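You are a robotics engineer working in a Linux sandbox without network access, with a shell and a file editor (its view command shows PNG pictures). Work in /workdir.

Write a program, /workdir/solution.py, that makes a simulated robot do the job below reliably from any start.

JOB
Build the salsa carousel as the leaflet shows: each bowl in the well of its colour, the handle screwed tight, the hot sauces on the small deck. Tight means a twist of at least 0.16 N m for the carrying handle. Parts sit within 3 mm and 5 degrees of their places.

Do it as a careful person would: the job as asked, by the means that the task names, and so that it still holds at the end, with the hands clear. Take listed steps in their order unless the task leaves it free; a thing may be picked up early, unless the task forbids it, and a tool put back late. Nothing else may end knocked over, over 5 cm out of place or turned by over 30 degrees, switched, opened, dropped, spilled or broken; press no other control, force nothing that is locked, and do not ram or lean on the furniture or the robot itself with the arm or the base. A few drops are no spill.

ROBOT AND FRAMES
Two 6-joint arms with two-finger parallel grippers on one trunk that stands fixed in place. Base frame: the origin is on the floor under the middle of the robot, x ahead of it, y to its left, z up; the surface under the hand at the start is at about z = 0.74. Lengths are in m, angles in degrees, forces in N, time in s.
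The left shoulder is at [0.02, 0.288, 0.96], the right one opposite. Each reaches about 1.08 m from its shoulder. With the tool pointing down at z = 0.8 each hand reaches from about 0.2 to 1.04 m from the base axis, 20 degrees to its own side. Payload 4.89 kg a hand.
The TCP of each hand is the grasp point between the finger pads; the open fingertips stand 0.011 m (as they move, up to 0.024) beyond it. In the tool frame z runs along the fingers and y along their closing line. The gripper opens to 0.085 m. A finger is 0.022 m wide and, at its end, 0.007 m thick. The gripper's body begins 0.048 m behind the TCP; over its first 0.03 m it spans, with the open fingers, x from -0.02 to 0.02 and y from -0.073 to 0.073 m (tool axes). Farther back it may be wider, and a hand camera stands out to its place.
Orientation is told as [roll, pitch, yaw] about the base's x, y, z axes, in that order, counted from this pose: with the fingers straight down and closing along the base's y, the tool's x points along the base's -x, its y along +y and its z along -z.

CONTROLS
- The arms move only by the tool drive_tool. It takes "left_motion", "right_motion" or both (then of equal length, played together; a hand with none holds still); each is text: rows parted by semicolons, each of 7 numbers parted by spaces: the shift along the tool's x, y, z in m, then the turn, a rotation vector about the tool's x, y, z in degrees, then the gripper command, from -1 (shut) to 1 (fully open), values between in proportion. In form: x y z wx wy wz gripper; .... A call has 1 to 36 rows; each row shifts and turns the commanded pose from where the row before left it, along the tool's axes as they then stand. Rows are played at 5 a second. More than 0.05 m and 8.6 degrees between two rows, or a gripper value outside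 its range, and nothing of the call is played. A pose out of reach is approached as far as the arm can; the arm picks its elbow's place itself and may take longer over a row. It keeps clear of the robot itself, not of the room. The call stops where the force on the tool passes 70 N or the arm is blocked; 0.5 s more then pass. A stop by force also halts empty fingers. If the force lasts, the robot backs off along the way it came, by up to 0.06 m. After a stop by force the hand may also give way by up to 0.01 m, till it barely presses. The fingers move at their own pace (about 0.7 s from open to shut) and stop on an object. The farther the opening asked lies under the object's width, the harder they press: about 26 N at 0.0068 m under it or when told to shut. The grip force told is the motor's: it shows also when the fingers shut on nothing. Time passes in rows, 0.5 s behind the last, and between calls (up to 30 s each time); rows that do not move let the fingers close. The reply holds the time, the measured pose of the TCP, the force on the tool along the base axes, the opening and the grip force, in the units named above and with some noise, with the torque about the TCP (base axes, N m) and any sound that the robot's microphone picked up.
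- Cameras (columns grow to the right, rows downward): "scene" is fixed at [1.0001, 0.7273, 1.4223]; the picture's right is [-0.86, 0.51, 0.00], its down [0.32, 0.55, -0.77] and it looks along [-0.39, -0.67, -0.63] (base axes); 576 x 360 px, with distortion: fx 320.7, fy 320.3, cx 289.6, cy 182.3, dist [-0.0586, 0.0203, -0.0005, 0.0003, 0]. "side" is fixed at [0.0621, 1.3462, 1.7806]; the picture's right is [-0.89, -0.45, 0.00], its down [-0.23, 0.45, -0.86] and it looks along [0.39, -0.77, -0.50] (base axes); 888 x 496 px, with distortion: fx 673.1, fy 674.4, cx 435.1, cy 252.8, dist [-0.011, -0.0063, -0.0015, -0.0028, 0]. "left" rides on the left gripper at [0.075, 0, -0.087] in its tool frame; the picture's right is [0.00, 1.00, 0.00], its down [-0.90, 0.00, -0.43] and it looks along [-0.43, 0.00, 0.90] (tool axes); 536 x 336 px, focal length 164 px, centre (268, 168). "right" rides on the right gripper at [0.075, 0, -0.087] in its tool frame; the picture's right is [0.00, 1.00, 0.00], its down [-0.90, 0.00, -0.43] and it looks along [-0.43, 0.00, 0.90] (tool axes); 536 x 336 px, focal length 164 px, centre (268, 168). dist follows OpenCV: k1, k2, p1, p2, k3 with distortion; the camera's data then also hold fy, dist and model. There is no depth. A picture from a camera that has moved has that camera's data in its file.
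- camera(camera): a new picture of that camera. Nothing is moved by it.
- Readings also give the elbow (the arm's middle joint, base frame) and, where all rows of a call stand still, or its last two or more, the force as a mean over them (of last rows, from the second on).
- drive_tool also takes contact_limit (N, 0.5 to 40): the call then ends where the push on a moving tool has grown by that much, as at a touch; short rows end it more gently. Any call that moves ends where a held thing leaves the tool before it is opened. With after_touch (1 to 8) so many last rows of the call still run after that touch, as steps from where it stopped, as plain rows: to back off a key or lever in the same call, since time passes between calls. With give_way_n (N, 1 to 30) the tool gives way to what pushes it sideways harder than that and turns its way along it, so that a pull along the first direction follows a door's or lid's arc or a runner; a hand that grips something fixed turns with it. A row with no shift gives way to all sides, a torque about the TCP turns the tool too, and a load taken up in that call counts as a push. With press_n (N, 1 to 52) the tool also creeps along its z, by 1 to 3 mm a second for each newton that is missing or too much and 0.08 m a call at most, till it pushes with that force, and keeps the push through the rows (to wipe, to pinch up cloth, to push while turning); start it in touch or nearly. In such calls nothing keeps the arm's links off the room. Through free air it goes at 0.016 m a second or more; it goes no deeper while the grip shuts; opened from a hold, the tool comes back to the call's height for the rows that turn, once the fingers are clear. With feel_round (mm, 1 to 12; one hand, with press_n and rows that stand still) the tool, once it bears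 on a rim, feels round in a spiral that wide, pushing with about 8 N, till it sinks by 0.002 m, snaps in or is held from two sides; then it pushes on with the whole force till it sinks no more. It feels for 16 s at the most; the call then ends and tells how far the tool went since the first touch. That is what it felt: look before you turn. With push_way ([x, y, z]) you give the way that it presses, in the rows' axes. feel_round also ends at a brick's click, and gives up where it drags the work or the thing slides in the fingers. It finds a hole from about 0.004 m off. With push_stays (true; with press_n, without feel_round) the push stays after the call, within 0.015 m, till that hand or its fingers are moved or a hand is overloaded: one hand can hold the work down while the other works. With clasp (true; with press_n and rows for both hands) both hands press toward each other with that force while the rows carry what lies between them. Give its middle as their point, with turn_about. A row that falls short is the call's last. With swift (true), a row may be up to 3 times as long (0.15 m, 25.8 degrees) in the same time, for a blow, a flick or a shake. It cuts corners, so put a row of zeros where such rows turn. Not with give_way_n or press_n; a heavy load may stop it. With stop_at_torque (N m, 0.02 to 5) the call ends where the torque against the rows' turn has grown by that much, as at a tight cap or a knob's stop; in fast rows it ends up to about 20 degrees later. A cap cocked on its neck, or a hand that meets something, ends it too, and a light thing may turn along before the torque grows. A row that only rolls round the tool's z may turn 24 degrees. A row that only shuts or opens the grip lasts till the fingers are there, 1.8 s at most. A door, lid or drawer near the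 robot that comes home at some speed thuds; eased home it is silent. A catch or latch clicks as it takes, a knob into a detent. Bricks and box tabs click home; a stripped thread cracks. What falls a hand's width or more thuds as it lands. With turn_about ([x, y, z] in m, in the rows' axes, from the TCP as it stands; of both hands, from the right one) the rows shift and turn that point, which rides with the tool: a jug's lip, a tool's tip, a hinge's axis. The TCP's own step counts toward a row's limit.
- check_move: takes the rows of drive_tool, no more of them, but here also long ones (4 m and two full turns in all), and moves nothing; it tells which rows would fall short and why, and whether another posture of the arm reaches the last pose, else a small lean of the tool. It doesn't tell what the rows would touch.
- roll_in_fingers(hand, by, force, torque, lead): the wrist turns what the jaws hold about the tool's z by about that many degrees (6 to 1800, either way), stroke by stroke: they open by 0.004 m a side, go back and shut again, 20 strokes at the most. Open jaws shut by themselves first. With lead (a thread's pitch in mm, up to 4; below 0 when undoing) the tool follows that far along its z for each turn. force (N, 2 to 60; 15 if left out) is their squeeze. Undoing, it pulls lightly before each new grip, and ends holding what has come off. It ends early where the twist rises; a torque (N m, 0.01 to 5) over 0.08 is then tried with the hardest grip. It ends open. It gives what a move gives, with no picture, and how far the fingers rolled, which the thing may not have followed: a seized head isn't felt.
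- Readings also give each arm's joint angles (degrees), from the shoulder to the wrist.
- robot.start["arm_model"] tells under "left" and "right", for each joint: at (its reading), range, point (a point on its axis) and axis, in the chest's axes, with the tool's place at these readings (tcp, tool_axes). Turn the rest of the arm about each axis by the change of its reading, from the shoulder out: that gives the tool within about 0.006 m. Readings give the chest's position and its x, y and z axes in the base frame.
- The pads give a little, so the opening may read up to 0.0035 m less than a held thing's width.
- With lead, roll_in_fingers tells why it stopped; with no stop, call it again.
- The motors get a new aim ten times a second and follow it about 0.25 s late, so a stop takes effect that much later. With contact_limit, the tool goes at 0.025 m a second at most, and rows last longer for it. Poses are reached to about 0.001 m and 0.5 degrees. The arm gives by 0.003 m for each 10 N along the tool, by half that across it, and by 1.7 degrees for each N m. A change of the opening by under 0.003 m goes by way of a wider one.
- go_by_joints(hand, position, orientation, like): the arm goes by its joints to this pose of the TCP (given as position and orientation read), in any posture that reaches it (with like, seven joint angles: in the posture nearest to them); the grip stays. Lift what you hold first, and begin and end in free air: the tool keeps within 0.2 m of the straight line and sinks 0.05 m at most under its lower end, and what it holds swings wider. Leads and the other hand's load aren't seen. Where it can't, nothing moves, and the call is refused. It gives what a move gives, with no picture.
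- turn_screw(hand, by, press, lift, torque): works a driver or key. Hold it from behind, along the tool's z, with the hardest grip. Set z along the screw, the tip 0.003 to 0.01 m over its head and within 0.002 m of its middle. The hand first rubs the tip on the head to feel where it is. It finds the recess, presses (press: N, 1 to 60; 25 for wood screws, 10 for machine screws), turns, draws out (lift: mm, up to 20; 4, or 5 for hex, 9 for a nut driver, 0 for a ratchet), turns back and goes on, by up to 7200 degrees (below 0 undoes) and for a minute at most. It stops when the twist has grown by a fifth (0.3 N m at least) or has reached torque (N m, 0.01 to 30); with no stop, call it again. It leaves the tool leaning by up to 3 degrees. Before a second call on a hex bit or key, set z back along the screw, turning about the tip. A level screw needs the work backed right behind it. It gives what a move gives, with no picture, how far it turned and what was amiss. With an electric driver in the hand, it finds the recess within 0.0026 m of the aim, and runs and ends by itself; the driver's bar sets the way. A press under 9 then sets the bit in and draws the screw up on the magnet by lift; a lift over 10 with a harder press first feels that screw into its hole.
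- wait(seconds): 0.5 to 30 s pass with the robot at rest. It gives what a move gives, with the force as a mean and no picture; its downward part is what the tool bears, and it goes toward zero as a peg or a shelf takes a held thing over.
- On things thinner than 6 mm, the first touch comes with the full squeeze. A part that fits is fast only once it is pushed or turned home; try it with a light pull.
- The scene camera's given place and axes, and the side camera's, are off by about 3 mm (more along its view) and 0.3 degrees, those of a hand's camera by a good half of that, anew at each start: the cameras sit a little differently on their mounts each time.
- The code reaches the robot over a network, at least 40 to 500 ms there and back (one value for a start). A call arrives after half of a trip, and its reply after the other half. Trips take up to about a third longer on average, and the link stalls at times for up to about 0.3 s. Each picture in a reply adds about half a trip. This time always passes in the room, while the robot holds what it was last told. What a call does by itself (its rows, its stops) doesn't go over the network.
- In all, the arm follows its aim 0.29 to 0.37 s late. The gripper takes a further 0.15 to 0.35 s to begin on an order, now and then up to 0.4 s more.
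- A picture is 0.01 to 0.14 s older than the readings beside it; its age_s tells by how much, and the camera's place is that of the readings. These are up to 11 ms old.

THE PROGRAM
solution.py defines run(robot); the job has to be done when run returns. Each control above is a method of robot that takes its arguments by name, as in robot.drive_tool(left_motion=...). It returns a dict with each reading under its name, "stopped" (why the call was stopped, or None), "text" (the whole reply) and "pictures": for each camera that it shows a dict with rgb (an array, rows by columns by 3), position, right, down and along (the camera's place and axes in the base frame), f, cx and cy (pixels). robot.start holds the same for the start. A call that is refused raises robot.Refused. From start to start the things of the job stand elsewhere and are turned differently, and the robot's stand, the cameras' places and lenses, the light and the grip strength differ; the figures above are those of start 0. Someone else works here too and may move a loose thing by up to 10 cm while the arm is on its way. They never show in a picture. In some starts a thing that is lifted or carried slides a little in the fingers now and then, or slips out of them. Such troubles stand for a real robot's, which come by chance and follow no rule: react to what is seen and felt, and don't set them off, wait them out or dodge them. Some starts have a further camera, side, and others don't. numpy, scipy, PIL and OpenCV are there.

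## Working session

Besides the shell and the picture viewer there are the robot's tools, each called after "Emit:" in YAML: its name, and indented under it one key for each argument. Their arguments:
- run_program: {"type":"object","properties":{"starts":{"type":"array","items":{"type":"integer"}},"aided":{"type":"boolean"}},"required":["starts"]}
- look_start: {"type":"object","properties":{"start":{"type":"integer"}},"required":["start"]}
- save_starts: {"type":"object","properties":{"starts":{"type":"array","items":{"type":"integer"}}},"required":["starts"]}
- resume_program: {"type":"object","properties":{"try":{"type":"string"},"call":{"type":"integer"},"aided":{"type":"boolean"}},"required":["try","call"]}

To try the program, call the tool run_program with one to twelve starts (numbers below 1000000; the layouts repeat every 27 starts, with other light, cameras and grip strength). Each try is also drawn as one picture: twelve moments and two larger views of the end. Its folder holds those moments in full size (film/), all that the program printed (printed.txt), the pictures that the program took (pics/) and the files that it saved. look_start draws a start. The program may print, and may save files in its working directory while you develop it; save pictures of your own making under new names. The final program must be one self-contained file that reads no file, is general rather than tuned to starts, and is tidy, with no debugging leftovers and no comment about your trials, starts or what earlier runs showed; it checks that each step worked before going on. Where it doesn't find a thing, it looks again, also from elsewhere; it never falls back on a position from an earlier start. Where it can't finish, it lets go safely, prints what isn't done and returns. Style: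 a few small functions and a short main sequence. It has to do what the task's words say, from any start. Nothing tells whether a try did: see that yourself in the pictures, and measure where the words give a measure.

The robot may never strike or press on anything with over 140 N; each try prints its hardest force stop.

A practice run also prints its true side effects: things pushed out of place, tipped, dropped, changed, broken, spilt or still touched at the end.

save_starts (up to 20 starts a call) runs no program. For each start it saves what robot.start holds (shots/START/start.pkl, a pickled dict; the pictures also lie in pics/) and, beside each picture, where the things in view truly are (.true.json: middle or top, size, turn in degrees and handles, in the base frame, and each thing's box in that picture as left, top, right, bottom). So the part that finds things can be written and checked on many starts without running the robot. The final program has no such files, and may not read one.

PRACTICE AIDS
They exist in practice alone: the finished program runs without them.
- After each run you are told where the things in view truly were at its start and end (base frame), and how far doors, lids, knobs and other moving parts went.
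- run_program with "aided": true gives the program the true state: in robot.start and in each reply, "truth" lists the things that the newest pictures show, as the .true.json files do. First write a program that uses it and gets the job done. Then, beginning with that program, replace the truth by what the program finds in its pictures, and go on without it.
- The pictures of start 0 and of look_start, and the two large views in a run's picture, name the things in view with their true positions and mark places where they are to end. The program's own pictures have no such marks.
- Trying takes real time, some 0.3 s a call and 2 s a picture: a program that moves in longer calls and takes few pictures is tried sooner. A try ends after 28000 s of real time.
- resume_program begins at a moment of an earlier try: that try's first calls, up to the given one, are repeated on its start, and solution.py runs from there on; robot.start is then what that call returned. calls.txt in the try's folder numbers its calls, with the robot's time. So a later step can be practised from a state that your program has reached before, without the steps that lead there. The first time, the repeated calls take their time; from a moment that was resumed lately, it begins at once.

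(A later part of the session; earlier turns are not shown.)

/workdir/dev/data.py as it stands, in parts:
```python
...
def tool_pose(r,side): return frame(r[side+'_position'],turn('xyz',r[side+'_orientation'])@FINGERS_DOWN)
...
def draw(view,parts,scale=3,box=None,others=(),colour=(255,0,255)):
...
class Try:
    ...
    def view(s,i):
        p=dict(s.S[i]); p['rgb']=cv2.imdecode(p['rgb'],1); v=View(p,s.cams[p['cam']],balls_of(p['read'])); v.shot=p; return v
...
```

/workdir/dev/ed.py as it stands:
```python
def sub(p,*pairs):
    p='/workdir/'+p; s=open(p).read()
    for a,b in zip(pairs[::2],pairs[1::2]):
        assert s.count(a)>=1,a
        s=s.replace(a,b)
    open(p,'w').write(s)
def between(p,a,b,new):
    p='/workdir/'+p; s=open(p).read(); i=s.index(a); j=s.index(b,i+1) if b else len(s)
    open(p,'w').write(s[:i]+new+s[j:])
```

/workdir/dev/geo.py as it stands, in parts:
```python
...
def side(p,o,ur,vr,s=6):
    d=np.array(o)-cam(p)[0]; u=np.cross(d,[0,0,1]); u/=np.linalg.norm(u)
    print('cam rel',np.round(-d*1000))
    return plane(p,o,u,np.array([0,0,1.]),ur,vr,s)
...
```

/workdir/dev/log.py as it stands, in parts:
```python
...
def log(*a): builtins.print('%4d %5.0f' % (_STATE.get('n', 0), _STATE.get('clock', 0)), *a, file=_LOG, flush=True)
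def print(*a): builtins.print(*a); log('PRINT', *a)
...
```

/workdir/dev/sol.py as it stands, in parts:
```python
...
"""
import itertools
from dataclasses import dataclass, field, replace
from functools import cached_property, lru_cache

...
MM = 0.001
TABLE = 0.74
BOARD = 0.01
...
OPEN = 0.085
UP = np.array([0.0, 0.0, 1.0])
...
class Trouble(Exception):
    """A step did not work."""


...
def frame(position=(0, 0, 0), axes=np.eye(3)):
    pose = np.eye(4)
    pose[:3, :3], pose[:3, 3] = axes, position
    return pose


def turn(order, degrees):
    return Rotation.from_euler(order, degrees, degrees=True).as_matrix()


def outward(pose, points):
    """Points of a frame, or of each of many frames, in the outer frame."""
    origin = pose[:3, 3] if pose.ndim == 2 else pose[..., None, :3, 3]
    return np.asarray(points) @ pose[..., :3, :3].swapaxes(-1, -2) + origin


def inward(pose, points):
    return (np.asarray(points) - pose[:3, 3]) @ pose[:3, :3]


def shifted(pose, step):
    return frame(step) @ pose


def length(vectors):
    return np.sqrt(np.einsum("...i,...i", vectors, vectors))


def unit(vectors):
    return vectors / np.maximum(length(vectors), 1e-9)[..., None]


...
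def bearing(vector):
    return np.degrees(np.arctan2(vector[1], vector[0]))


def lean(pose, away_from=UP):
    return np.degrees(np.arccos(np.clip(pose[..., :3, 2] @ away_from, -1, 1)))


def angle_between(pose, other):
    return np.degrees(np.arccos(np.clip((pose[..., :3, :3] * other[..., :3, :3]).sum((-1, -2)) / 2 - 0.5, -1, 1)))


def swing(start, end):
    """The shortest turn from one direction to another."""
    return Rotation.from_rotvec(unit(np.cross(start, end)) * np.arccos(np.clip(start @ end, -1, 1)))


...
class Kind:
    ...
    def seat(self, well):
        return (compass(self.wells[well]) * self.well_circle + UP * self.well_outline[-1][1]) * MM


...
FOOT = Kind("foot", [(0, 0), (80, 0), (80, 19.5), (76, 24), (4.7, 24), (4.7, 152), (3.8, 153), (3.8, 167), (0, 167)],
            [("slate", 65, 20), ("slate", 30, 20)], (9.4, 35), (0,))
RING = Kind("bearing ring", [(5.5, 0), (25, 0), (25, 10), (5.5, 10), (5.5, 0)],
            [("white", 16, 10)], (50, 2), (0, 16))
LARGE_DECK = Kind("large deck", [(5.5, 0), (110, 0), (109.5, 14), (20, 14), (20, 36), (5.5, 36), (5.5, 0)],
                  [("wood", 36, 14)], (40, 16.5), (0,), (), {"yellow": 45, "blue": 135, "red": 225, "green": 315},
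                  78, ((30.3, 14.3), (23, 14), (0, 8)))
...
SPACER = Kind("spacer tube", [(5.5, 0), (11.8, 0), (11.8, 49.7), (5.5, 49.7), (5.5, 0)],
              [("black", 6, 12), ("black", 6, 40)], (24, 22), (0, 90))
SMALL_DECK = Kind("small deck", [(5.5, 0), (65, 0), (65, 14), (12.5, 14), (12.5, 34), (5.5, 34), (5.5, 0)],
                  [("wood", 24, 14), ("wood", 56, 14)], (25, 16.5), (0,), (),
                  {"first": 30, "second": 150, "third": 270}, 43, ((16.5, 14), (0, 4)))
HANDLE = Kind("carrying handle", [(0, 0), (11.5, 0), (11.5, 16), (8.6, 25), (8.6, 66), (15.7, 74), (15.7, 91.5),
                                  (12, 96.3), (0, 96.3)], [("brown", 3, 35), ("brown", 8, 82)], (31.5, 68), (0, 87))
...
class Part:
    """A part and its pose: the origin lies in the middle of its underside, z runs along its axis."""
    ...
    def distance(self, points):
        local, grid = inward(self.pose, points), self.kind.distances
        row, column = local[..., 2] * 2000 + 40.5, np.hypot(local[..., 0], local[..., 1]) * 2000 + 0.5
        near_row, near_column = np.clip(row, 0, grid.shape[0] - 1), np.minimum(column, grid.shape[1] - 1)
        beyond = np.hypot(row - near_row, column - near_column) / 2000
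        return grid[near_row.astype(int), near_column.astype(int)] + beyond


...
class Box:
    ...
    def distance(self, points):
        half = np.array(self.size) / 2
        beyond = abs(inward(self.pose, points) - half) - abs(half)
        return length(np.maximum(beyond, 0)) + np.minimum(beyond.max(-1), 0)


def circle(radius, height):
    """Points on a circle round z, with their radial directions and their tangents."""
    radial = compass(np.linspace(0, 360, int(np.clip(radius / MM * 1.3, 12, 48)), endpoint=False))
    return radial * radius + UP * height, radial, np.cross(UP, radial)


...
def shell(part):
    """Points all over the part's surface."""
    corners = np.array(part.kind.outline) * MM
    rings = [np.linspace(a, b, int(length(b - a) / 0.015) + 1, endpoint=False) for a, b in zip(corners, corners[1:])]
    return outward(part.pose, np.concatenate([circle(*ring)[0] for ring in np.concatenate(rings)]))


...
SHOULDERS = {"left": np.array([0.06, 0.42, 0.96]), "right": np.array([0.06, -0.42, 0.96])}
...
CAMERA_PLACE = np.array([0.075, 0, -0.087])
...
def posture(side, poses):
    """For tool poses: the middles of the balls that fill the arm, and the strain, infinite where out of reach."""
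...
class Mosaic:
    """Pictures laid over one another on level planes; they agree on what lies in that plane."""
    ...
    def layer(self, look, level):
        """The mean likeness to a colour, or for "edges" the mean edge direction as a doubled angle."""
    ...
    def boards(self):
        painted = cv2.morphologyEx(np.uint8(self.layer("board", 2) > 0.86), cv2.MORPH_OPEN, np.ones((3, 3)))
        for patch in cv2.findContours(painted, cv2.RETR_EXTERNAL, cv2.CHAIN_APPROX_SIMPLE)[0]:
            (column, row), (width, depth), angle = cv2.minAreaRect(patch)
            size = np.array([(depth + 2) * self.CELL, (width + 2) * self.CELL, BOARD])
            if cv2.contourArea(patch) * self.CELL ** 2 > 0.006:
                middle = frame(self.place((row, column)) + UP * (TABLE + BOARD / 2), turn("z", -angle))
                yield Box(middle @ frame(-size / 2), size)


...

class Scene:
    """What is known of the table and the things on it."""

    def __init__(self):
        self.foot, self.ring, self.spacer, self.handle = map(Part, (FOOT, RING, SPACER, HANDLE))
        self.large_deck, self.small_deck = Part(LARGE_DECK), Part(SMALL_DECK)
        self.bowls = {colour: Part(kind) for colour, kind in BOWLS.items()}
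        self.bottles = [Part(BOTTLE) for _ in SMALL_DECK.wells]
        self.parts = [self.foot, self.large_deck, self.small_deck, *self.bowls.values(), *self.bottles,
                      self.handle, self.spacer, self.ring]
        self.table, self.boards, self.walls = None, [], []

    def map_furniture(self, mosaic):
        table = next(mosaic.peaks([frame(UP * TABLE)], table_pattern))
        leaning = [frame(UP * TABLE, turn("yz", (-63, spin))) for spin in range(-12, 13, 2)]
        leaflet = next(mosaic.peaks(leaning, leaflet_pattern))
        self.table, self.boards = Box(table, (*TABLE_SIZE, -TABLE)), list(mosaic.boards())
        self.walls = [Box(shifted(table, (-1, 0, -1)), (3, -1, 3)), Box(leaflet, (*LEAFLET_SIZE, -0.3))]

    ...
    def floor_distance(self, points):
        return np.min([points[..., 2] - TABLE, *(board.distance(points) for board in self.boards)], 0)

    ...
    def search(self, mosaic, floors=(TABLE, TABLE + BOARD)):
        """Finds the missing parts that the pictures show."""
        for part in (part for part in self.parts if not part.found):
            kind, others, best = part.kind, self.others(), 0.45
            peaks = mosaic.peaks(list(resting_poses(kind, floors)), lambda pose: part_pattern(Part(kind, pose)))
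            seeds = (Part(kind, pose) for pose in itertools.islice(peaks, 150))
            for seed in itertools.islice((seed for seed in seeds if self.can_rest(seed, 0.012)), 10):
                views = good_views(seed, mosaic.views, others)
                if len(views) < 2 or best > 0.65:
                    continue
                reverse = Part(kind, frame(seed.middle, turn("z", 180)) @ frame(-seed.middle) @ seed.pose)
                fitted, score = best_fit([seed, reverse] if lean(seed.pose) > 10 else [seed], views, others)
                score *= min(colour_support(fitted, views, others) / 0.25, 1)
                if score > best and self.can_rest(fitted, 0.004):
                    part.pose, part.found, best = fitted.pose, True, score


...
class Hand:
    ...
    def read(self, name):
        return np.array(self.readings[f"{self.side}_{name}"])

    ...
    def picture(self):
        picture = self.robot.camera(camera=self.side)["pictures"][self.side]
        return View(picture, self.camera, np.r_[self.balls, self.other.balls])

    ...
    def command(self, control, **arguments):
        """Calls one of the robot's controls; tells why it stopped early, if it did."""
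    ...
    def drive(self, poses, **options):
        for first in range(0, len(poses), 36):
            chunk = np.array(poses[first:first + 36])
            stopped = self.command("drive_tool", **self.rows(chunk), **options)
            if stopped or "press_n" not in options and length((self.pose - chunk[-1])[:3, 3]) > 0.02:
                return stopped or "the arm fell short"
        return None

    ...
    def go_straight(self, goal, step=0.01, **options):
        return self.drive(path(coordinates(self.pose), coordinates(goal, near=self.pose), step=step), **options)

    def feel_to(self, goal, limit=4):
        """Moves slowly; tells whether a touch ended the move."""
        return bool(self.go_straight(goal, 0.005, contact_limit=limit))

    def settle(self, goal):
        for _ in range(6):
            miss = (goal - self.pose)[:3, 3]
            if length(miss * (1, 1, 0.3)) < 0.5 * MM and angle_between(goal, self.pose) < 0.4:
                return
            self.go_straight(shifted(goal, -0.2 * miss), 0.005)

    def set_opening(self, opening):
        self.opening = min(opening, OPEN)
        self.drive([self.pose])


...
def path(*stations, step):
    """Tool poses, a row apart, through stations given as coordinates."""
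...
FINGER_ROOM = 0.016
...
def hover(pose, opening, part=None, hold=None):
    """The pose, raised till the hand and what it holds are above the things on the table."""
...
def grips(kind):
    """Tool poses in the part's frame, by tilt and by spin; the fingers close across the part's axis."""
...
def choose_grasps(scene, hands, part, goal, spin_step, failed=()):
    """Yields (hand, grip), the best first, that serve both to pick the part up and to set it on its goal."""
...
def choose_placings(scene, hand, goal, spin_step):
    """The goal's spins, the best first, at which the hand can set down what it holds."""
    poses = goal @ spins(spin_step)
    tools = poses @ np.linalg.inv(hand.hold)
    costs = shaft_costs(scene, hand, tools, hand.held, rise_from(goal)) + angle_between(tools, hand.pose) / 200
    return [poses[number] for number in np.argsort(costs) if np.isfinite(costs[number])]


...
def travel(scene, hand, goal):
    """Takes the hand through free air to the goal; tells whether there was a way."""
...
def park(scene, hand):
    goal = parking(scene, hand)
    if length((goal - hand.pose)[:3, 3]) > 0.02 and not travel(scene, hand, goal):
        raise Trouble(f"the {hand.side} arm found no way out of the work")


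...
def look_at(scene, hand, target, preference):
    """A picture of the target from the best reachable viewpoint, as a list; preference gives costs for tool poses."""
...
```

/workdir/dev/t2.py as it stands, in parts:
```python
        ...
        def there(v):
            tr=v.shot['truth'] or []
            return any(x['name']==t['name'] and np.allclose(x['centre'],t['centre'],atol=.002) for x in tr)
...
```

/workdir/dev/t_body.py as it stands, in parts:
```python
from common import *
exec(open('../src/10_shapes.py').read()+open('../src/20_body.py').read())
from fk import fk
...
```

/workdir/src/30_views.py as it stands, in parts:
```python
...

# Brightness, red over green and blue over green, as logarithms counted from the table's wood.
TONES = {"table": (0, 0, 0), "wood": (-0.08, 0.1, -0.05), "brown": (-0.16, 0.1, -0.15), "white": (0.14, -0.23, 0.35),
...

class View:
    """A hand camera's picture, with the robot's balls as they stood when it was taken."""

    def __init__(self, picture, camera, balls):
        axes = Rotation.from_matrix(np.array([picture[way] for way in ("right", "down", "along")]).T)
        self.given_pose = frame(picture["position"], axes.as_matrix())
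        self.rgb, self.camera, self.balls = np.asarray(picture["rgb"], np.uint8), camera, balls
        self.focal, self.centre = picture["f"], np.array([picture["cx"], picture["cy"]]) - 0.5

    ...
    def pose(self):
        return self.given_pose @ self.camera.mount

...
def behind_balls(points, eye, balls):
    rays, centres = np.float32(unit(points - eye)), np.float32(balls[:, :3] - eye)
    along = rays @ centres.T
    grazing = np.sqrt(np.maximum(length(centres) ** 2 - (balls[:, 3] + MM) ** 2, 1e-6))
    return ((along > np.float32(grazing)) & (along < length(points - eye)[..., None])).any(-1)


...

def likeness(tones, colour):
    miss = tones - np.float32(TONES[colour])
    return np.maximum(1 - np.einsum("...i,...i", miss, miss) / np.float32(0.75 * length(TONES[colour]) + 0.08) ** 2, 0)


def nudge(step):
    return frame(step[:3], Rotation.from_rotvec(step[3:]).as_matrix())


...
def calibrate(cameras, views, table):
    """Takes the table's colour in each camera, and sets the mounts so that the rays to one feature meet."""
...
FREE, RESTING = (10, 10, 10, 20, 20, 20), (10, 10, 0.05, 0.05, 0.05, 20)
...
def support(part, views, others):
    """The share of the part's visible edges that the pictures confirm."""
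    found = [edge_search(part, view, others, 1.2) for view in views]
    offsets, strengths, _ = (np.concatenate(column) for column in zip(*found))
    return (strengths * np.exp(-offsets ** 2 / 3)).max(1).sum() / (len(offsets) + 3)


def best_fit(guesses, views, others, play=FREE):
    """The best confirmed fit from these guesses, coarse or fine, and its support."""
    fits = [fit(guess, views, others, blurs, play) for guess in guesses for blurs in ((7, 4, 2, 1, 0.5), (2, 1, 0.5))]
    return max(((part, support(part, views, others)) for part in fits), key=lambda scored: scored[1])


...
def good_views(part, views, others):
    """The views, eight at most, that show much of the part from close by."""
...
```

```bash
cd /workdir && python3 - <<'EOF'
import sys; sys.path.insert(0,'dev')
from ed import *
between('src/30_views.py','# Brightness, red','class View','''# Brightness, red over green and blue over green, as logarithms counted from the table's wood; then the spread.
TONES = {"wood": (-0.08, 0.1, -0.05, 0.2), "brown": (-0.16, 0.1, -0.15, 0.27), "white": (0.14, -0.23, 0.35, 0.25),
         "slate": (-0.13, -0.21, 0.35, 0.35), "black": (-0.5, -0.13, 0.2, 0.5), "board": (0.04, -0.47, 0.33, 0.25),
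         "red": (-0.3, 0.9, 0.12, 0.8), "green": (-0.2, -0.8, -0.55, 0.85), "yellow": (-0.15, -0.04, -1.35, 1.1),
         "blue": (-0.25, -0.6, 0.97, 0.65)}


''')
between('src/30_views.py','def likeness','def nudge','''def likeness(tones, colour):
    typical = np.float32(TONES[colour])
    return np.maximum(1 - (length(tones - typical[:3]) / typical[3]) ** 2, 0)


''')
sub('src/40_search.py','self.layer("board", 2) > 0.86','self.layer("board", 2) > 0.4','part.pose, part.found, best = fitted.pose, True, score','part.pose, part.found, best = levelled(fitted), True, score')
sub('src/40_search.py','class Scene:','''def levelled(part):
    """The part's pose, set upright if it leans by less than can be measured."""
    if max(part.kind.radius, part.kind.height / 2) * np.radians(lean(part.pose)) > 1.8 * MM:
        return part.pose
    return frame(part.middle, swing(part.pose[:3, 2], UP).as_matrix()) @ frame(-part.middle) @ part.pose


class Scene:''')
s=open('src/40_search.py').read().rstrip('\n')+'''

    def measure(self, part, views):
        """Fits a resting part to new pictures; it goes missing if they should show it and don't."""
        others = self.others(part)
        views = good_views(part, views, others)
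        if views:
            sights = unit(np.array([view.eye for view in views]) - part.middle)
            fitted, score = best_fit([part], views, others, FREE if (sights @ sights.T).min() < 0.9 else RESTING)
            part.found = score > 0.42
            part.pose = levelled(fitted) if part.found else part.pose
        return bool(views) and part.found

    def confirm(self, views, around, *left_out):
        """Checks that the loose parts near a point are still there."""
        for part in self.others(*left_out):
            if not part.built_in and length((part.middle - around)[:2]) < 0.2 + part.kind.radius:
                seen = good_views(part, views, self.others(part))
                if seen and support(part, seen, self.others(part)) < 0.35:
                    self.measure(part, seen)

    def measure_carousel(self, views):
        """Fits the carousel's topmost plate; the other parts follow if it has moved."""
        top = next(part for part in (self.small_deck, self.large_deck, self.foot) if part.built_in)
        seen = self.measure(top, views)
        step = (top.base - outward(self.foot.pose, inward(self.foot.pose, top.base) * UP)) * (1, 1, 0)
        for part in self.parts:
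            if part.built_in and part is not top and length(step) > 1.5 * MM:
                part.pose = shifted(part.pose, step)
        return seen

    def on_rod(self, height):
        spin = bearing(self.large_deck.pose[:3, 0]) if self.large_deck.built_in else 0
        axes = swing(UP, self.foot.pose[:3, 2]).as_matrix() @ turn("z", spin)
        return frame(outward(self.foot.pose, UP * height), axes)

    def free_spots(self, part):
        """Upright poses on flat, empty ground away from the carousel, the handiest first."""
        spots = outward(self.table.pose, np.mgrid[0.04:0.4:0.015, 0.2:1.1:0.015, :1].reshape(3, -1).T)
        rims = spots[:, None] + circle(part.kind.radius + 0.012, BOARD / 2)[0]
        on_board = (self.floor_distance(rims) < 0).mean(1)
        room = np.min([self.distance(rims + UP * height, part).min(1) for height in (0, 0.02, 0.04)], 0)
        costs = length(spots - part.base) - 6 * np.minimum(room, 0.05) + 0.15 * on_board + 0.5 * spots[:, 0]
        usable = ((on_board % 1 == 0) & (room > 0.005) & (self.distance(spots + UP * 0.012, part) > part.kind.radius)
                  & (length(spots - self.foot.base) > LARGE_DECK.radius + part.kind.radius + 0.04)
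                  & (self.table.distance(rims - UP * BOARD).max(1) < 0))
        return [frame(spots[n] + UP * BOARD * on_board[n]) for n in np.argsort(costs) if usable[n]]


'''
open('src/40_search.py','w').write(s)
sub('src/40_search.py','''self.foot, self.ring, self.spacer, self.handle = map(Part, (FOOT, RING, SPACER, HANDLE))
        self.large_deck, self.small_deck = Part(LARGE_DECK), Part(SMALL_DECK)''','''self.foot, self.large_deck, self.small_deck = Part(FOOT, built_in=True), Part(LARGE_DECK), Part(SMALL_DECK)
        self.ring, self.spacer, self.handle = Part(RING), Part(SPACER), Part(HANDLE)''')
EOF
cat > src/70_looks.py <<'EOF'
# ---------------------------------------------------------------- looking round

def first_look(hands):
    """Pictures from high above the furniture, whose place isn't known yet."""
    views = [hand.picture() for hand in hands]
    for hand in hands:
        beside = hand.pose[1, 3] + (0.16 if hand.side == "left" else 0.06)
        for yaw in (70, 0, -70):
            if hand.go_straight(tool_pose(0.7, beside, 1.07, yaw=yaw), 0.04):
                raise Trouble(f"the {hand.side} arm was stopped on its way")
            views.append(hand.picture())
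    return views


def sweep(scene, hands, yaws=(-60, 0, 60)):
    """Pictures of the whole table, each free hand taking its own side."""
    views, yaws = [], itertools.cycle(yaws)
    for hand in (hand for hand in hands if not hand.held):
        park(scene, hand.other)
        for column, across in enumerate((0.68, 0.88, 1.08) if hand.side == "left" else (0.12, 0.3, 0.5)):
            for deep in (0.06, 0.2, 0.34, 0.5)[::(-1) ** column]:
                wish = tool_pose(0, 0, 0, yaw=next(yaws))
                target = outward(scene.table.pose, (deep, across, 0))
                if scene.distance(target[None], *scene.parts)[0] > 0:
                    views += look_at(scene, hand, target, lambda poses: angle_between(poses, wish) / 15)
    return views


def survey(scene, hands):
    views = first_look(hands)
    scene.map_furniture(Mosaic(views))
    views += sweep(scene, hands)
    calibrate([hand.camera for hand in hands], views, scene.table)
    mosaic = Mosaic(views)
    scene.map_furniture(mosaic)
    scene.search(mosaic)
    locate(scene, hands, *scene.parts)


def inspect(scene, hand, points, count):
    """Pictures of the points from different sides, past the other arm."""
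    target, views, in_the_way = points.mean(0), [], hand.other.balls

    def preference(poses):
        eyes, which = np.unique(outward(poses, CAMERA_PLACE[None])[:, 0].round(3), axis=0, return_inverse=True)
        costs = np.array([15 * behind_balls(points, eye, in_the_way).mean() for eye in eyes])[which.ravel()]
        costs += sum(np.maximum(8 - lean(poses, unit(target - view.eye)) / 6, 0) for view in views)
        return costs + abs(lean(poses, -UP) - 40) / 25 + angle_between(poses, hand.pose) / 80

    for _ in range(count):
        views += look_at(scene, hand, target, preference)
    return views


def nearest_free(hands, point):
    return min((hand for hand in hands if not hand.held), key=lambda hand: length(point - SHOULDERS[hand.side]))


def locate(scene, hands, *needed):
    """Looks for missing parts where they were last seen, then for those that are needed all over the table."""
    def search(views):
        mosaic = Mosaic(views)
        scene.search(mosaic)
        scene.search(mosaic, TABLE + np.array([22, 34, 44, 52, 70, 122, 134, 160]) * MM)

    for part in scene.parts:
        if not part.found and part.pose is not None:
            hand = nearest_free(hands, part.base)
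            park(scene, hand.other)
            search(inspect(scene, hand, part.base * (1, 1, 0) + circle(0.1, TABLE + 0.05)[0], 4))
    for yaws in ((-60, 0, 60), (100, 30, -30, -100)):
        if not all(part.found for part in needed):
            search(sweep(scene, hands, yaws))
    for part in needed:
        if not part.found:
            raise Impossible(f"the {part.kind.name} is nowhere to be seen")


EOF
cat > src/80_handling.py <<'EOF'
# ---------------------------------------------------------------- handling a part

@dataclass
class Place:
    """Where a part is to go."""
    pose: callable          # gives the pose from what is known by now
    depth: float = 0.012    # how far above that the part first meets its guide
    spin_step: int = 15     # the part may be turned by multiples of this


def pick_up(scene, hands, part, place, failed):
    """Takes the part with a grip that also suits its place; gives the hand that holds it."""
    for hand in hands:
        park(scene, hand)
    opening = part.kind.grip[0] * MM + FINGER_ROOM
    for hand, grip in itertools.islice(choose_grasps(scene, hands, part, place.pose(), place.spin_step, failed), 8):
        if travel(scene, hand, hover(part.pose @ grip, opening)):
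            break
    else:
        raise NoGrasp(f"no way was found to take the {part.kind.name} to its place")
    planned, neighbours, views = part.middle, scene.others(), [hand.picture()]
    for height in (0.035, 0):
        scene.confirm(views[-1:], planned, part)
        scene.measure(part, views[-1:])
        if scene.others() != neighbours or length(part.middle - planned) > 0.006:
            raise Trouble(f"the {part.kind.name} or a thing near it has been moved")
        grasp, hand.opening = part.pose @ grip, opening
        if not height:
            hand.settle(shifted(grasp, UP * 0.035))
        if hand.feel_to(shifted(grasp, UP * height)) and (hand.pose - grasp)[2, 3] > 0.002:
            failed.append(grasp)
            raise Trouble(f"the hand met something on its way to the {part.kind.name}")
        views += [hand.picture()] if height else []
    hand.set_opening(0)
    if abs(hand.read("width") - part.kind.grip[0] * MM) > 0.005:
        failed.append(grasp)
        hand.set_opening(opening)
        part.found = False
        raise Trouble(f"the fingers missed the {part.kind.name}")
    hand.held, hand.hold, part.built_in = part, np.linalg.inv(hand.pose) @ part.pose, False
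    hand.go_straight(shifted(hand.pose, UP * 0.02), 0.005)
    rise(hand)
    return hand


def rise(hand):
    hand.go_straight(hover(hand.pose, float(hand.read("width")), hand.held, hand.hold if hand.held else None), 0.02)


def let_go(hand):
    hand.held = None
    hand.set_opening(hand.read("width") + FINGER_ROOM)
    hand.go_straight(shifted(hand.pose, UP * 0.045))
    rise(hand)
    hand.set_opening(OPEN)


def measure_load(scene, hand, views):
    """Finds how the held part lies in the fingers by now."""
    part, others = hand.held, scene.others(hand.held)
    fitted, score = best_fit([part], views, others)
    if score < 0.52:
        slides = [hand.pose @ frame((0, 0, 0.01), turn("y", angle)) @ frame((0, 0, -0.01)) @ hand.hold
                  for angle in (0, -20, 20)]
        guesses = [Part(part.kind, shifted(pose, -UP * sag)) for pose in slides for sag in (0, 0.008, 0.018, 0.03)]
        fitted, score = best_fit(guesses, views, others)
    if score < 0.4:
        raise Trouble(f"the {part.kind.name} can't be made out in the fingers")
    part.pose, hand.hold = fitted.pose, np.linalg.inv(hand.pose) @ fitted.pose


def insert(hand, goal, depth):
    """Lowers the held part along its guide, feeling round where it catches; tells whether it got home."""
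    home, axis = goal @ np.linalg.inv(hand.hold), goal[:3, 2]

    def height():
        return (hand.pose - home)[:3, 3] @ axis

    hand.go_straight(shifted(home, axis * max(height(), depth + 0.01)))
    if hand.feel_to(shifted(home, axis * (depth + 0.005))):
        return False
    hand.settle(shifted(home, axis * (depth + 0.004)))
    step, catches = 0.009, 0
    while catches < 3:
        aim = max(height() - step, -0.002)
        touched, step = hand.feel_to(shifted(home, axis * aim)), 0.015 if height() > depth - 0.015 else 0.03
        if height() < 0.002 and (touched or aim <= -0.002):
            return True
        if touched or height() > aim + 0.003:
            catches += 1
            hand.drive([hand.pose] * 2, press_n=8, feel_round=3, push_way=(-axis @ hand.pose[:3, :3]).tolist())
            home = shifted(hand.pose, -axis * height())
    return height() < 0.002


def in_the_way(scene, part, goal):
    return [other for other in scene.others(part) if not other.built_in
            and length((shell(other) - goal[:3, 3])[:, :2]).min() < part.kind.radius + 0.01]


def set_down(scene, hand, place):
    """Brings the held part over its place, has the other hand's camera check both, and puts it there."""
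    part = hand.held
    for _ in range(4):
        planned = place.pose()
        goals = [] if in_the_way(scene, part, planned) else choose_placings(scene, hand, planned, place.spin_step)
        tools = ((goal, hover(goal @ np.linalg.inv(hand.hold), OPEN, part, hand.hold)) for goal in goals[:6])
        goal = next((goal for goal, tool in tools if travel(scene, hand, tool)), None)
        if goal is None:
            break
        before, watched = part.pose, np.r_[shell(part)[::9], shell(Part(part.kind, goal))[::9]]
        views = inspect(scene, hand.other, watched, 2) + [hand.picture()]
        measure_load(scene, hand, views)
        scene.measure_carousel(views)
        scene.confirm(views, goal[:3, 3], part)
        if len(scene.others()) < len(scene.parts):
            locate(scene, (hand, hand.other), *scene.parts)
            continue
        goal = place.pose() @ np.linalg.inv(planned) @ goal
        if length((place.pose() - planned)[:3, 3]) > 0.008 or angle_between(before, part.pose) > 8:
            continue
        if insert(hand, goal, place.depth):
            let_go(hand)
            views = [hand.picture(), hand.other.picture()]
            scene.measure_carousel(views)
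            part.found = scene.measure(part, views)
            return
        rise(hand)
    raise Trouble(f"the {part.kind.name} did not go into its place")


def set_aside(scene, hands, part, failed=()):
    spot = next(iter(scene.free_spots(part)), None)
    if spot is None:
        raise Impossible(f"there is no room to set the {part.kind.name} aside")
    holder = next((hand for hand in hands if hand.held is part), None)
    place = Place(lambda: spot)
    set_down(scene, holder or pick_up(scene, hands, part, place, list(failed)), place)


def recover(scene, hands):
    """Leaves both hands empty and above the table, having put down what they held."""
    for hand in hands:
        with contextlib.suppress(Trouble):
            rise(hand)
            if hand.held:
                set_aside(scene, hands, hand.held)
        with contextlib.suppress(Trouble):
            if hand.held:
                hand.feel_to(shifted(hand.pose, UP * (TABLE - shell(hand.held)[:, 2].min())))
                hand.held.found = False
                let_go(hand)
        hand.set_opening(OPEN)


def sits(part, goal):
    either_way_up = part.kind in (RING, SPACER)
    tipped = lean(part.pose, goal[:3, 2])
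    return length(part.middle - Part(part.kind, goal).middle) < 2.7 * MM and (tipped < 4.5 or either_way_up and tipped > 175)


def build_in(scene, hands, part, place):
    """Brings the part to its place, trying again till the pictures show it there."""
    failed = []
    for _ in range(9):
        try:
            locate(scene, hands, *scene.parts)
            part.built_in = sits(part, place.pose())
            if part.built_in:
                return
            for other in in_the_way(scene, part, place.pose()):
                set_aside(scene, hands, other)
            try:
                set_down(scene, pick_up(scene, hands, part, place, failed), place)
            except NoGrasp:
                set_aside(scene, hands, part, failed)
        except Trouble as trouble:
            print(f"Trying again: {trouble}.")
            recover(scene, hands)
    raise Impossible(f"the {part.kind.name} could not be brought to its place")


def tighten(scene, hands):
    handle = scene.handle
    hand = nearest_free(hands, handle.base)
    park(scene, hand.other)
    grasps = handle.pose @ grips(HANDLE)[0]
    grasp = grasps[np.argmin(posture(hand.side, grasps)[1])]
    hand.opening = HANDLE.grip[0] * MM + FINGER_ROOM
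    if not travel(scene, hand, shifted(grasp, UP * 0.04)):
        raise Impossible("the handle can't be reached from above")
    hand.settle(shifted(grasp, UP * 0.035))
    hand.feel_to(grasp)
    hand.settle(grasp)
    for _ in range(4):
        if hand.command("roll_in_fingers", hand=hand.side, by=1080, force=15, torque=0.3, lead=1.25):
            break
    let_go(hand)
    handle.pose = scene.on_rod(0.154)
    scene.measure(handle, inspect(scene, hand, shell(handle)[::5], 2))


EOF
rm src/70_job.py
cat > src/90_job.py <<'EOF'
# ---------------------------------------------------------------- the job

def leaflet_steps(scene, hands):
    """The work in the leaflet's order, as (what, action)."""
    def threaded(part, height, spin_step=15):
        place = Place(partial(scene.on_rod, height * MM), FOOT.height - height * MM, spin_step)
        return f"the {part.kind.name} on the rod", partial(build_in, scene, hands, part, place)

    def in_well(part, deck, well):
        place = Place(lambda: deck.pose @ frame(deck.kind.seat(well)))
        return f"the {part.kind.name} in the {well} well", partial(build_in, scene, hands, part, place)

    return [threaded(scene.ring, 24), threaded(scene.large_deck, 34),
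            *(in_well(part, scene.large_deck, colour) for colour, part in scene.bowls.items()),
            threaded(scene.spacer, 70), threaded(scene.small_deck, 120, 120), threaded(scene.handle, 162.5),
            ("the handle screwed tight", partial(tighten, scene, hands)),
            *(in_well(part, scene.small_deck, well) for well, part in zip(SMALL_DECK.wells, scene.bottles))]


def run(robot):
    readings, scene = dict(robot.start), Scene()
    left, right = hands = Hand(robot, "left", readings), Hand(robot, "right", readings)
    left.other, right.other = right, left
    steps = leaflet_steps(scene, hands)
    try:
        survey(scene, hands)
        while steps:
            steps[0][1]()
            steps.pop(0)
        print("The carousel is built.")
    except (Trouble, Impossible) as reason:
        recover(scene, hands)
        print(f"Stopped, as {reason}. Not done: {'; '.join(what for what, _ in steps)}.")
EOF
python3 - <<'EOF'
import sys; sys.path.insert(0,'/workdir/dev')
from ed import *
sub('src/10_shapes.py','import itertools','import contextlib\nimport itertools','cached_property, lru_cache','cached_property, lru_cache, partial',
'''    """A step did not work."""
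''','''    """A step did not work, but may when tried again."""


class NoGrasp(Trouble):
    """No grip serves both where the part lies and where it is to go."""


class Impossible(Exception):
    """The job can't be finished."""
''')
EOF
./build.sh log.py; python3 -c "import solution"
```

```text
(no output)
```

Emit:
run_program:
  starts: [11,44,2,30]
  aided: true

```text
start 11: the program ran to its end; ended at 550 s after 366 calls; force stops 0; side effects: none; picture: runs/013_start11/film.png
truly, at the start (base frame, m): carousel foot middle [0.643, 0.077, 0.823], turned 38.0 degrees; bearing ring middle [0.747, -0.323, 0.755], turned 177.0 degrees; large deck middle [0.706, 0.353, 0.768], turned -2.0 degrees; spacer tube middle [0.795, -0.416, 0.765], turned -8.0 degrees; small deck middle [0.717, -0.139, 0.767], turned -156.0 degrees; red salsa bowl middle [0.481, -0.013, 0.758], turned -172.0 degrees; green salsa bowl middle [0.577, -0.444, 0.758], turned -164.0 degrees; yellow salsa bowl middle [0.569, -0.11, 0.768], turned -82.0 degrees; blue salsa bowl middle [0.473, -0.181, 0.763], turned -57.0 degrees; hot sauce bottle middle [0.54, 0.271, 0.798], turned 108.0 degrees; hot sauce bottle middle [0.494, 0.403, 0.798], turned -129.0 degrees; hot sauce bottle middle [0.463, 0.103, 0.788], turned 75.0 degrees; carrying handle middle [0.479, -0.346, 0.788], turned 82.0 degrees; bowl board middle [0.663, -0.25, 0.75], turned -90.0 degrees
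truly, at the end (base frame, m): carousel foot middle [0.643, 0.077, 0.823], turned 38.0 degrees; bearing ring middle [0.643, 0.077, 0.769], turned -169.0 degrees; large deck middle [0.706, 0.397, 0.768], turned 12.0 degrees; spacer tube middle [0.795, -0.416, 0.765], turned -8.0 degrees; small deck middle [0.717, -0.139, 0.767], turned -156.0 degrees; red salsa bowl middle [0.481, -0.013, 0.758], turned -172.0 degrees; green salsa bowl middle [0.577, -0.444, 0.758], turned -164.0 degrees; yellow salsa bowl middle [0.569, -0.11, 0.768], turned -82.0 degrees; blue salsa bowl middle [0.473, -0.181, 0.763], turned -57.0 degrees; hot sauce bottle middle [0.54, 0.271, 0.798], turned 108.0 degrees; hot sauce bottle middle [0.494, 0.403, 0.798], turned -129.0 degrees; hot sauce bottle middle [0.463, 0.103, 0.788], turned 75.0 degrees; carrying handle middle [0.479, -0.346, 0.788], turned 82.0 degrees; bowl board middle [0.663, -0.25, 0.75], turned -90.0 degrees; carousel leaflet middle [0.955, 0.099, 0.873], turned -89.0 degrees
Trying again: the large deck did not go into its place.
Stopped, as the large deck is nowhere to be seen. Not done: the large deck on the rod; the blue bowl in the blue well; the yellow bowl in the yellow well; the green bowl in the green well; the red bowl in the red well; the spacer tube on the rod; the small deck on the rod; the carrying handle on the rod; the handle screwed tight; the hot sauce in the first well; the hot sauce in the second well; the hot sauce in the third well.
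END calls 366 pics 105 real 737 cpu 86

start 44: the program ran to its end; ended at 719 s after 461 calls; force stops 0; side effects: salsa deck on the floor; picture: runs/013_start44/film.png
truly, at the start (base frame, m): carousel foot middle [0.765, -0.087, 0.823], turned -105.0 degrees; bearing ring middle [0.653, -0.628, 0.745], turned -88.0 degrees; large deck middle [0.783, 0.295, 0.768], turned -89.0 degrees; spacer tube middle [0.912, -0.354, 0.751], turned 79.0 degrees; small deck middle [0.781, -0.333, 0.767], turned -91.0 degrees; red salsa bowl middle [0.516, -0.343, 0.764], turned 48.0 degrees; green salsa bowl middle [0.567, -0.53, 0.768], turned -55.0 degrees; yellow salsa bowl middle [0.65, -0.287, 0.768], turned 74.0 degrees; blue salsa bowl middle [0.798, -0.537, 0.768], turned 175.0 degrees; hot sauce bottle middle [0.552, -0.042, 0.788], turned -97.0 degrees; hot sauce bottle middle [0.829, 0.094, 0.798], turned -163.0 degrees; hot sauce bottle middle [0.573, 0.303, 0.798], turned 52.0 degrees; carrying handle middle [0.654, -0.469, 0.798], turned 138.0 degrees; deck board middle [0.705, 0.198, 0.745], turned -86.0 degrees; bowl board middle [0.7, -0.401, 0.75], turned -91.0 degrees
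truly, at the end (base frame, m): carousel foot middle [0.706, -0.116, 0.823], turned -104.0 degrees; bearing ring middle [0.706, -0.116, 0.769], turned -3.0 degrees; large deck middle [0.332, -0.397, 0.018], turned -115.0 degrees; spacer tube middle [0.912, -0.354, 0.751], turned 79.0 degrees; small deck middle [0.781, -0.333, 0.767], turned -91.0 degrees; red salsa bowl middle [0.516, -0.343, 0.764], turned 48.0 degrees; green salsa bowl middle [0.567, -0.53, 0.768], turned -55.0 degrees; yellow salsa bowl middle [0.65, -0.287, 0.768], turned 74.0 degrees; blue salsa bowl middle [0.798, -0.537, 0.768], turned 175.0 degrees; hot sauce bottle middle [0.552, -0.042, 0.788], turned -97.0 degrees; hot sauce bottle middle [0.829, 0.094, 0.798], turned -163.0 degrees; hot sauce bottle middle [0.573, 0.303, 0.798], turned 52.0 degrees; carrying handle middle [0.654, -0.469, 0.798], turned 138.0 degrees; bowl board middle [0.7, -0.401, 0.75], turned -91.0 degrees; carousel leaflet middle [1.012, -0.059, 0.873], turned -88.0 degrees
Trying again: the large deck did not go into its place.
Trying again: the large deck did not go into its place.
Stopped, as the large deck is nowhere to be seen. Not done: the large deck on the rod; the blue bowl in the blue well; the yellow bowl in the yellow well; the green bowl in the green well; the red bowl in the red well; the spacer tube on the rod; the small deck on the rod; the carrying handle on the rod; the handle screwed tight; the hot sauce in the first well; the hot sauce in the second well; the hot sauce in the third well.
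END calls 461 pics 119 real 992 cpu 92

start 2: the program ran to its end; ended at 480 s after 307 calls; force stops 0; side effects: none; picture: runs/013_start2/film.png
truly, at the start (base frame, m): carousel foot middle [0.647, -0.016, 0.823], turned 90.0 degrees; bearing ring middle [0.73, -0.35, 0.755], turned 173.0 degrees; large deck middle [0.776, 0.264, 0.768], turned 96.0 degrees; spacer tube middle [0.752, -0.292, 0.775], turned 12.0 degrees; small deck middle [0.858, -0.307, 0.767], turned 81.0 degrees; red salsa bowl middle [0.9, -0.151, 0.758], turned -24.0 degrees; green salsa bowl middle [0.767, -0.537, 0.758], turned -115.0 degrees; yellow salsa bowl middle [0.719, -0.161, 0.758], turned 50.0 degrees; blue salsa bowl middle [0.599, -0.458, 0.768], turned -169.0 degrees; hot sauce bottle middle [0.567, 0.145, 0.788], turned 177.0 degrees; hot sauce bottle middle [0.815, 0.077, 0.788], turned 20.0 degrees; hot sauce bottle middle [0.637, -0.137, 0.788], turned 120.0 degrees; carrying handle middle [0.627, -0.383, 0.798], turned 110.0 degrees; deck board middle [0.763, 0.24, 0.745], turned -90.0 degrees
truly, at the end (base frame, m): carousel foot middle [0.647, -0.017, 0.823], turned 90.0 degrees; bearing ring middle [0.646, -0.017, 0.769], turned 170.0 degrees; large deck middle [0.776, 0.264, 0.768], turned 96.0 degrees; spacer tube middle [0.752, -0.292, 0.775], turned 12.0 degrees; small deck middle [0.858, -0.307, 0.767], turned 81.0 degrees; red salsa bowl middle [0.9, -0.151, 0.758], turned -24.0 degrees; green salsa bowl middle [0.767, -0.537, 0.758], turned -115.0 degrees; yellow salsa bowl middle [0.719, -0.161, 0.758], turned 50.0 degrees; blue salsa bowl middle [0.599, -0.458, 0.768], turned -169.0 degrees; hot sauce bottle middle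 [0.567, 0.145, 0.788], turned 177.0 degrees; hot sauce bottle middle [0.815, 0.077, 0.788], turned 20.0 degrees; hot sauce bottle middle [0.637, -0.137, 0.788], turned 120.0 degrees; carrying handle middle [0.627, -0.383, 0.798], turned 110.0 degrees; bowl board middle [0.763, -0.35, 0.75], turned -90.0 degrees; deck board middle [0.763, 0.24, 0.745], turned -90.0 degrees; carousel leaflet middle [1.064, -0.031, 0.873], turned -89.0 degrees
Trying again: the hot sauce or a thing near it has been moved.
Trying again: the hot sauce or a thing near it has been moved.
Trying again: the hot sauce or a thing near it has been moved.
Trying again: the hot sauce or a thing near it has been moved.
Trying again: the hot sauce or a thing near it has been moved.
Trying again: the hot sauce or a thing near it has been moved.
Trying again: the hot sauce or a thing near it has been moved.
Trying again: the hot sauce or a thing near it has been moved.
Trying again: the hot sauce or a thing near it has been moved.
Stopped, as the large deck could not be brought to its place. Not done: the large deck on the rod; the blue bowl in the blue well; the yellow bowl in the yellow well; the green bowl in the green well; the red bowl in the red well; the spacer tube on the rod; the small deck on the rod; the carrying handle on the rod; the handle screwed tight; the hot sauce in the first well; the hot sauce in the second well; the hot sauce in the third well.
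END calls 307 pics 78 real 565 cpu 60

start 30: the program ran to its end; ended at 758 s after 542 calls; force stops 0; side effects: salsa deck on the floor; picture: runs/013_start30/film.png
truly, at the start (base frame, m): carousel foot middle [0.719, -0.032, 0.823], turned -21.0 degrees; bearing ring middle [0.876, -0.395, 0.745], turned 32.0 degrees; large deck middle [0.68, 0.239, 0.768], turned -1.0 degrees; spacer tube middle [0.505, -0.267, 0.775], turned -97.0 degrees; small deck middle [0.717, -0.248, 0.767], turned -90.0 degrees; red salsa bowl middle [0.533, 0.024, 0.758], turned 19.0 degrees; green salsa bowl middle [0.646, -0.41, 0.768], turned 177.0 degrees; yellow salsa bowl middle [0.549, -0.158, 0.765], turned 77.0 degrees; blue salsa bowl middle [0.475, -0.428, 0.768], turned 23.0 degrees; hot sauce bottle middle [0.523, 0.365, 0.798], turned 150.0 degrees; hot sauce bottle middle [0.583, -0.064, 0.788], turned 5.0 degrees; hot sauce bottle middle [0.466, -0.089, 0.788], turned 32.0 degrees; carrying handle middle [0.632, -0.524, 0.754], turned 0.0 degrees; deck board middle [0.663, 0.24, 0.745], turned -90.0 degrees; bowl board middle [0.638, -0.319, 0.75], turned -90.0 degrees
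truly, at the end (base frame, m): carousel foot middle [0.718, -0.031, 0.823], turned -21.0 degrees; bearing ring middle [0.718, -0.032, 0.769], turned 16.0 degrees; large deck middle [0.216, -0.358, 0.018], turned 170.0 degrees; spacer tube middle [0.505, -0.267, 0.775], turned -97.0 degrees; small deck middle [0.717, -0.248, 0.767], turned -90.0 degrees; red salsa bowl middle [0.533, 0.024, 0.758], turned 19.0 degrees; green salsa bowl middle [0.646, -0.41, 0.768], turned 177.0 degrees; yellow salsa bowl middle [0.549, -0.158, 0.765], turned 77.0 degrees; blue salsa bowl middle [0.475, -0.428, 0.768], turned 23.0 degrees; hot sauce bottle middle [0.523, 0.365, 0.798], turned 150.0 degrees; hot sauce bottle middle [0.583, -0.064, 0.788], turned 5.0 degrees; hot sauce bottle middle [0.466, -0.089, 0.788], turned 32.0 degrees; carrying handle middle [0.632, -0.524, 0.754], turned 0.0 degrees; carousel leaflet middle [0.961, -0.046, 0.873], turned -93.0 degrees; bowl board middle [0.638, -0.319, 0.75], turned -90.0 degrees
Trying again: the large deck did not go into its place.
Trying again: the large deck did not go into its place.
Stopped, as the large deck is nowhere to be seen. Not done: the large deck on the rod; the blue bowl in the blue well; the yellow bowl in the yellow well; the green bowl in the green well; the red bowl in the red well; the spacer tube on the rod; the small deck on the rod; the carrying handle on the rod; the handle screwed tight; the hot sauce in the first well; the hot sauce in the second well; the hot sauce in the third well.
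END calls 542 pics 128 real 1032 cpu 101
```

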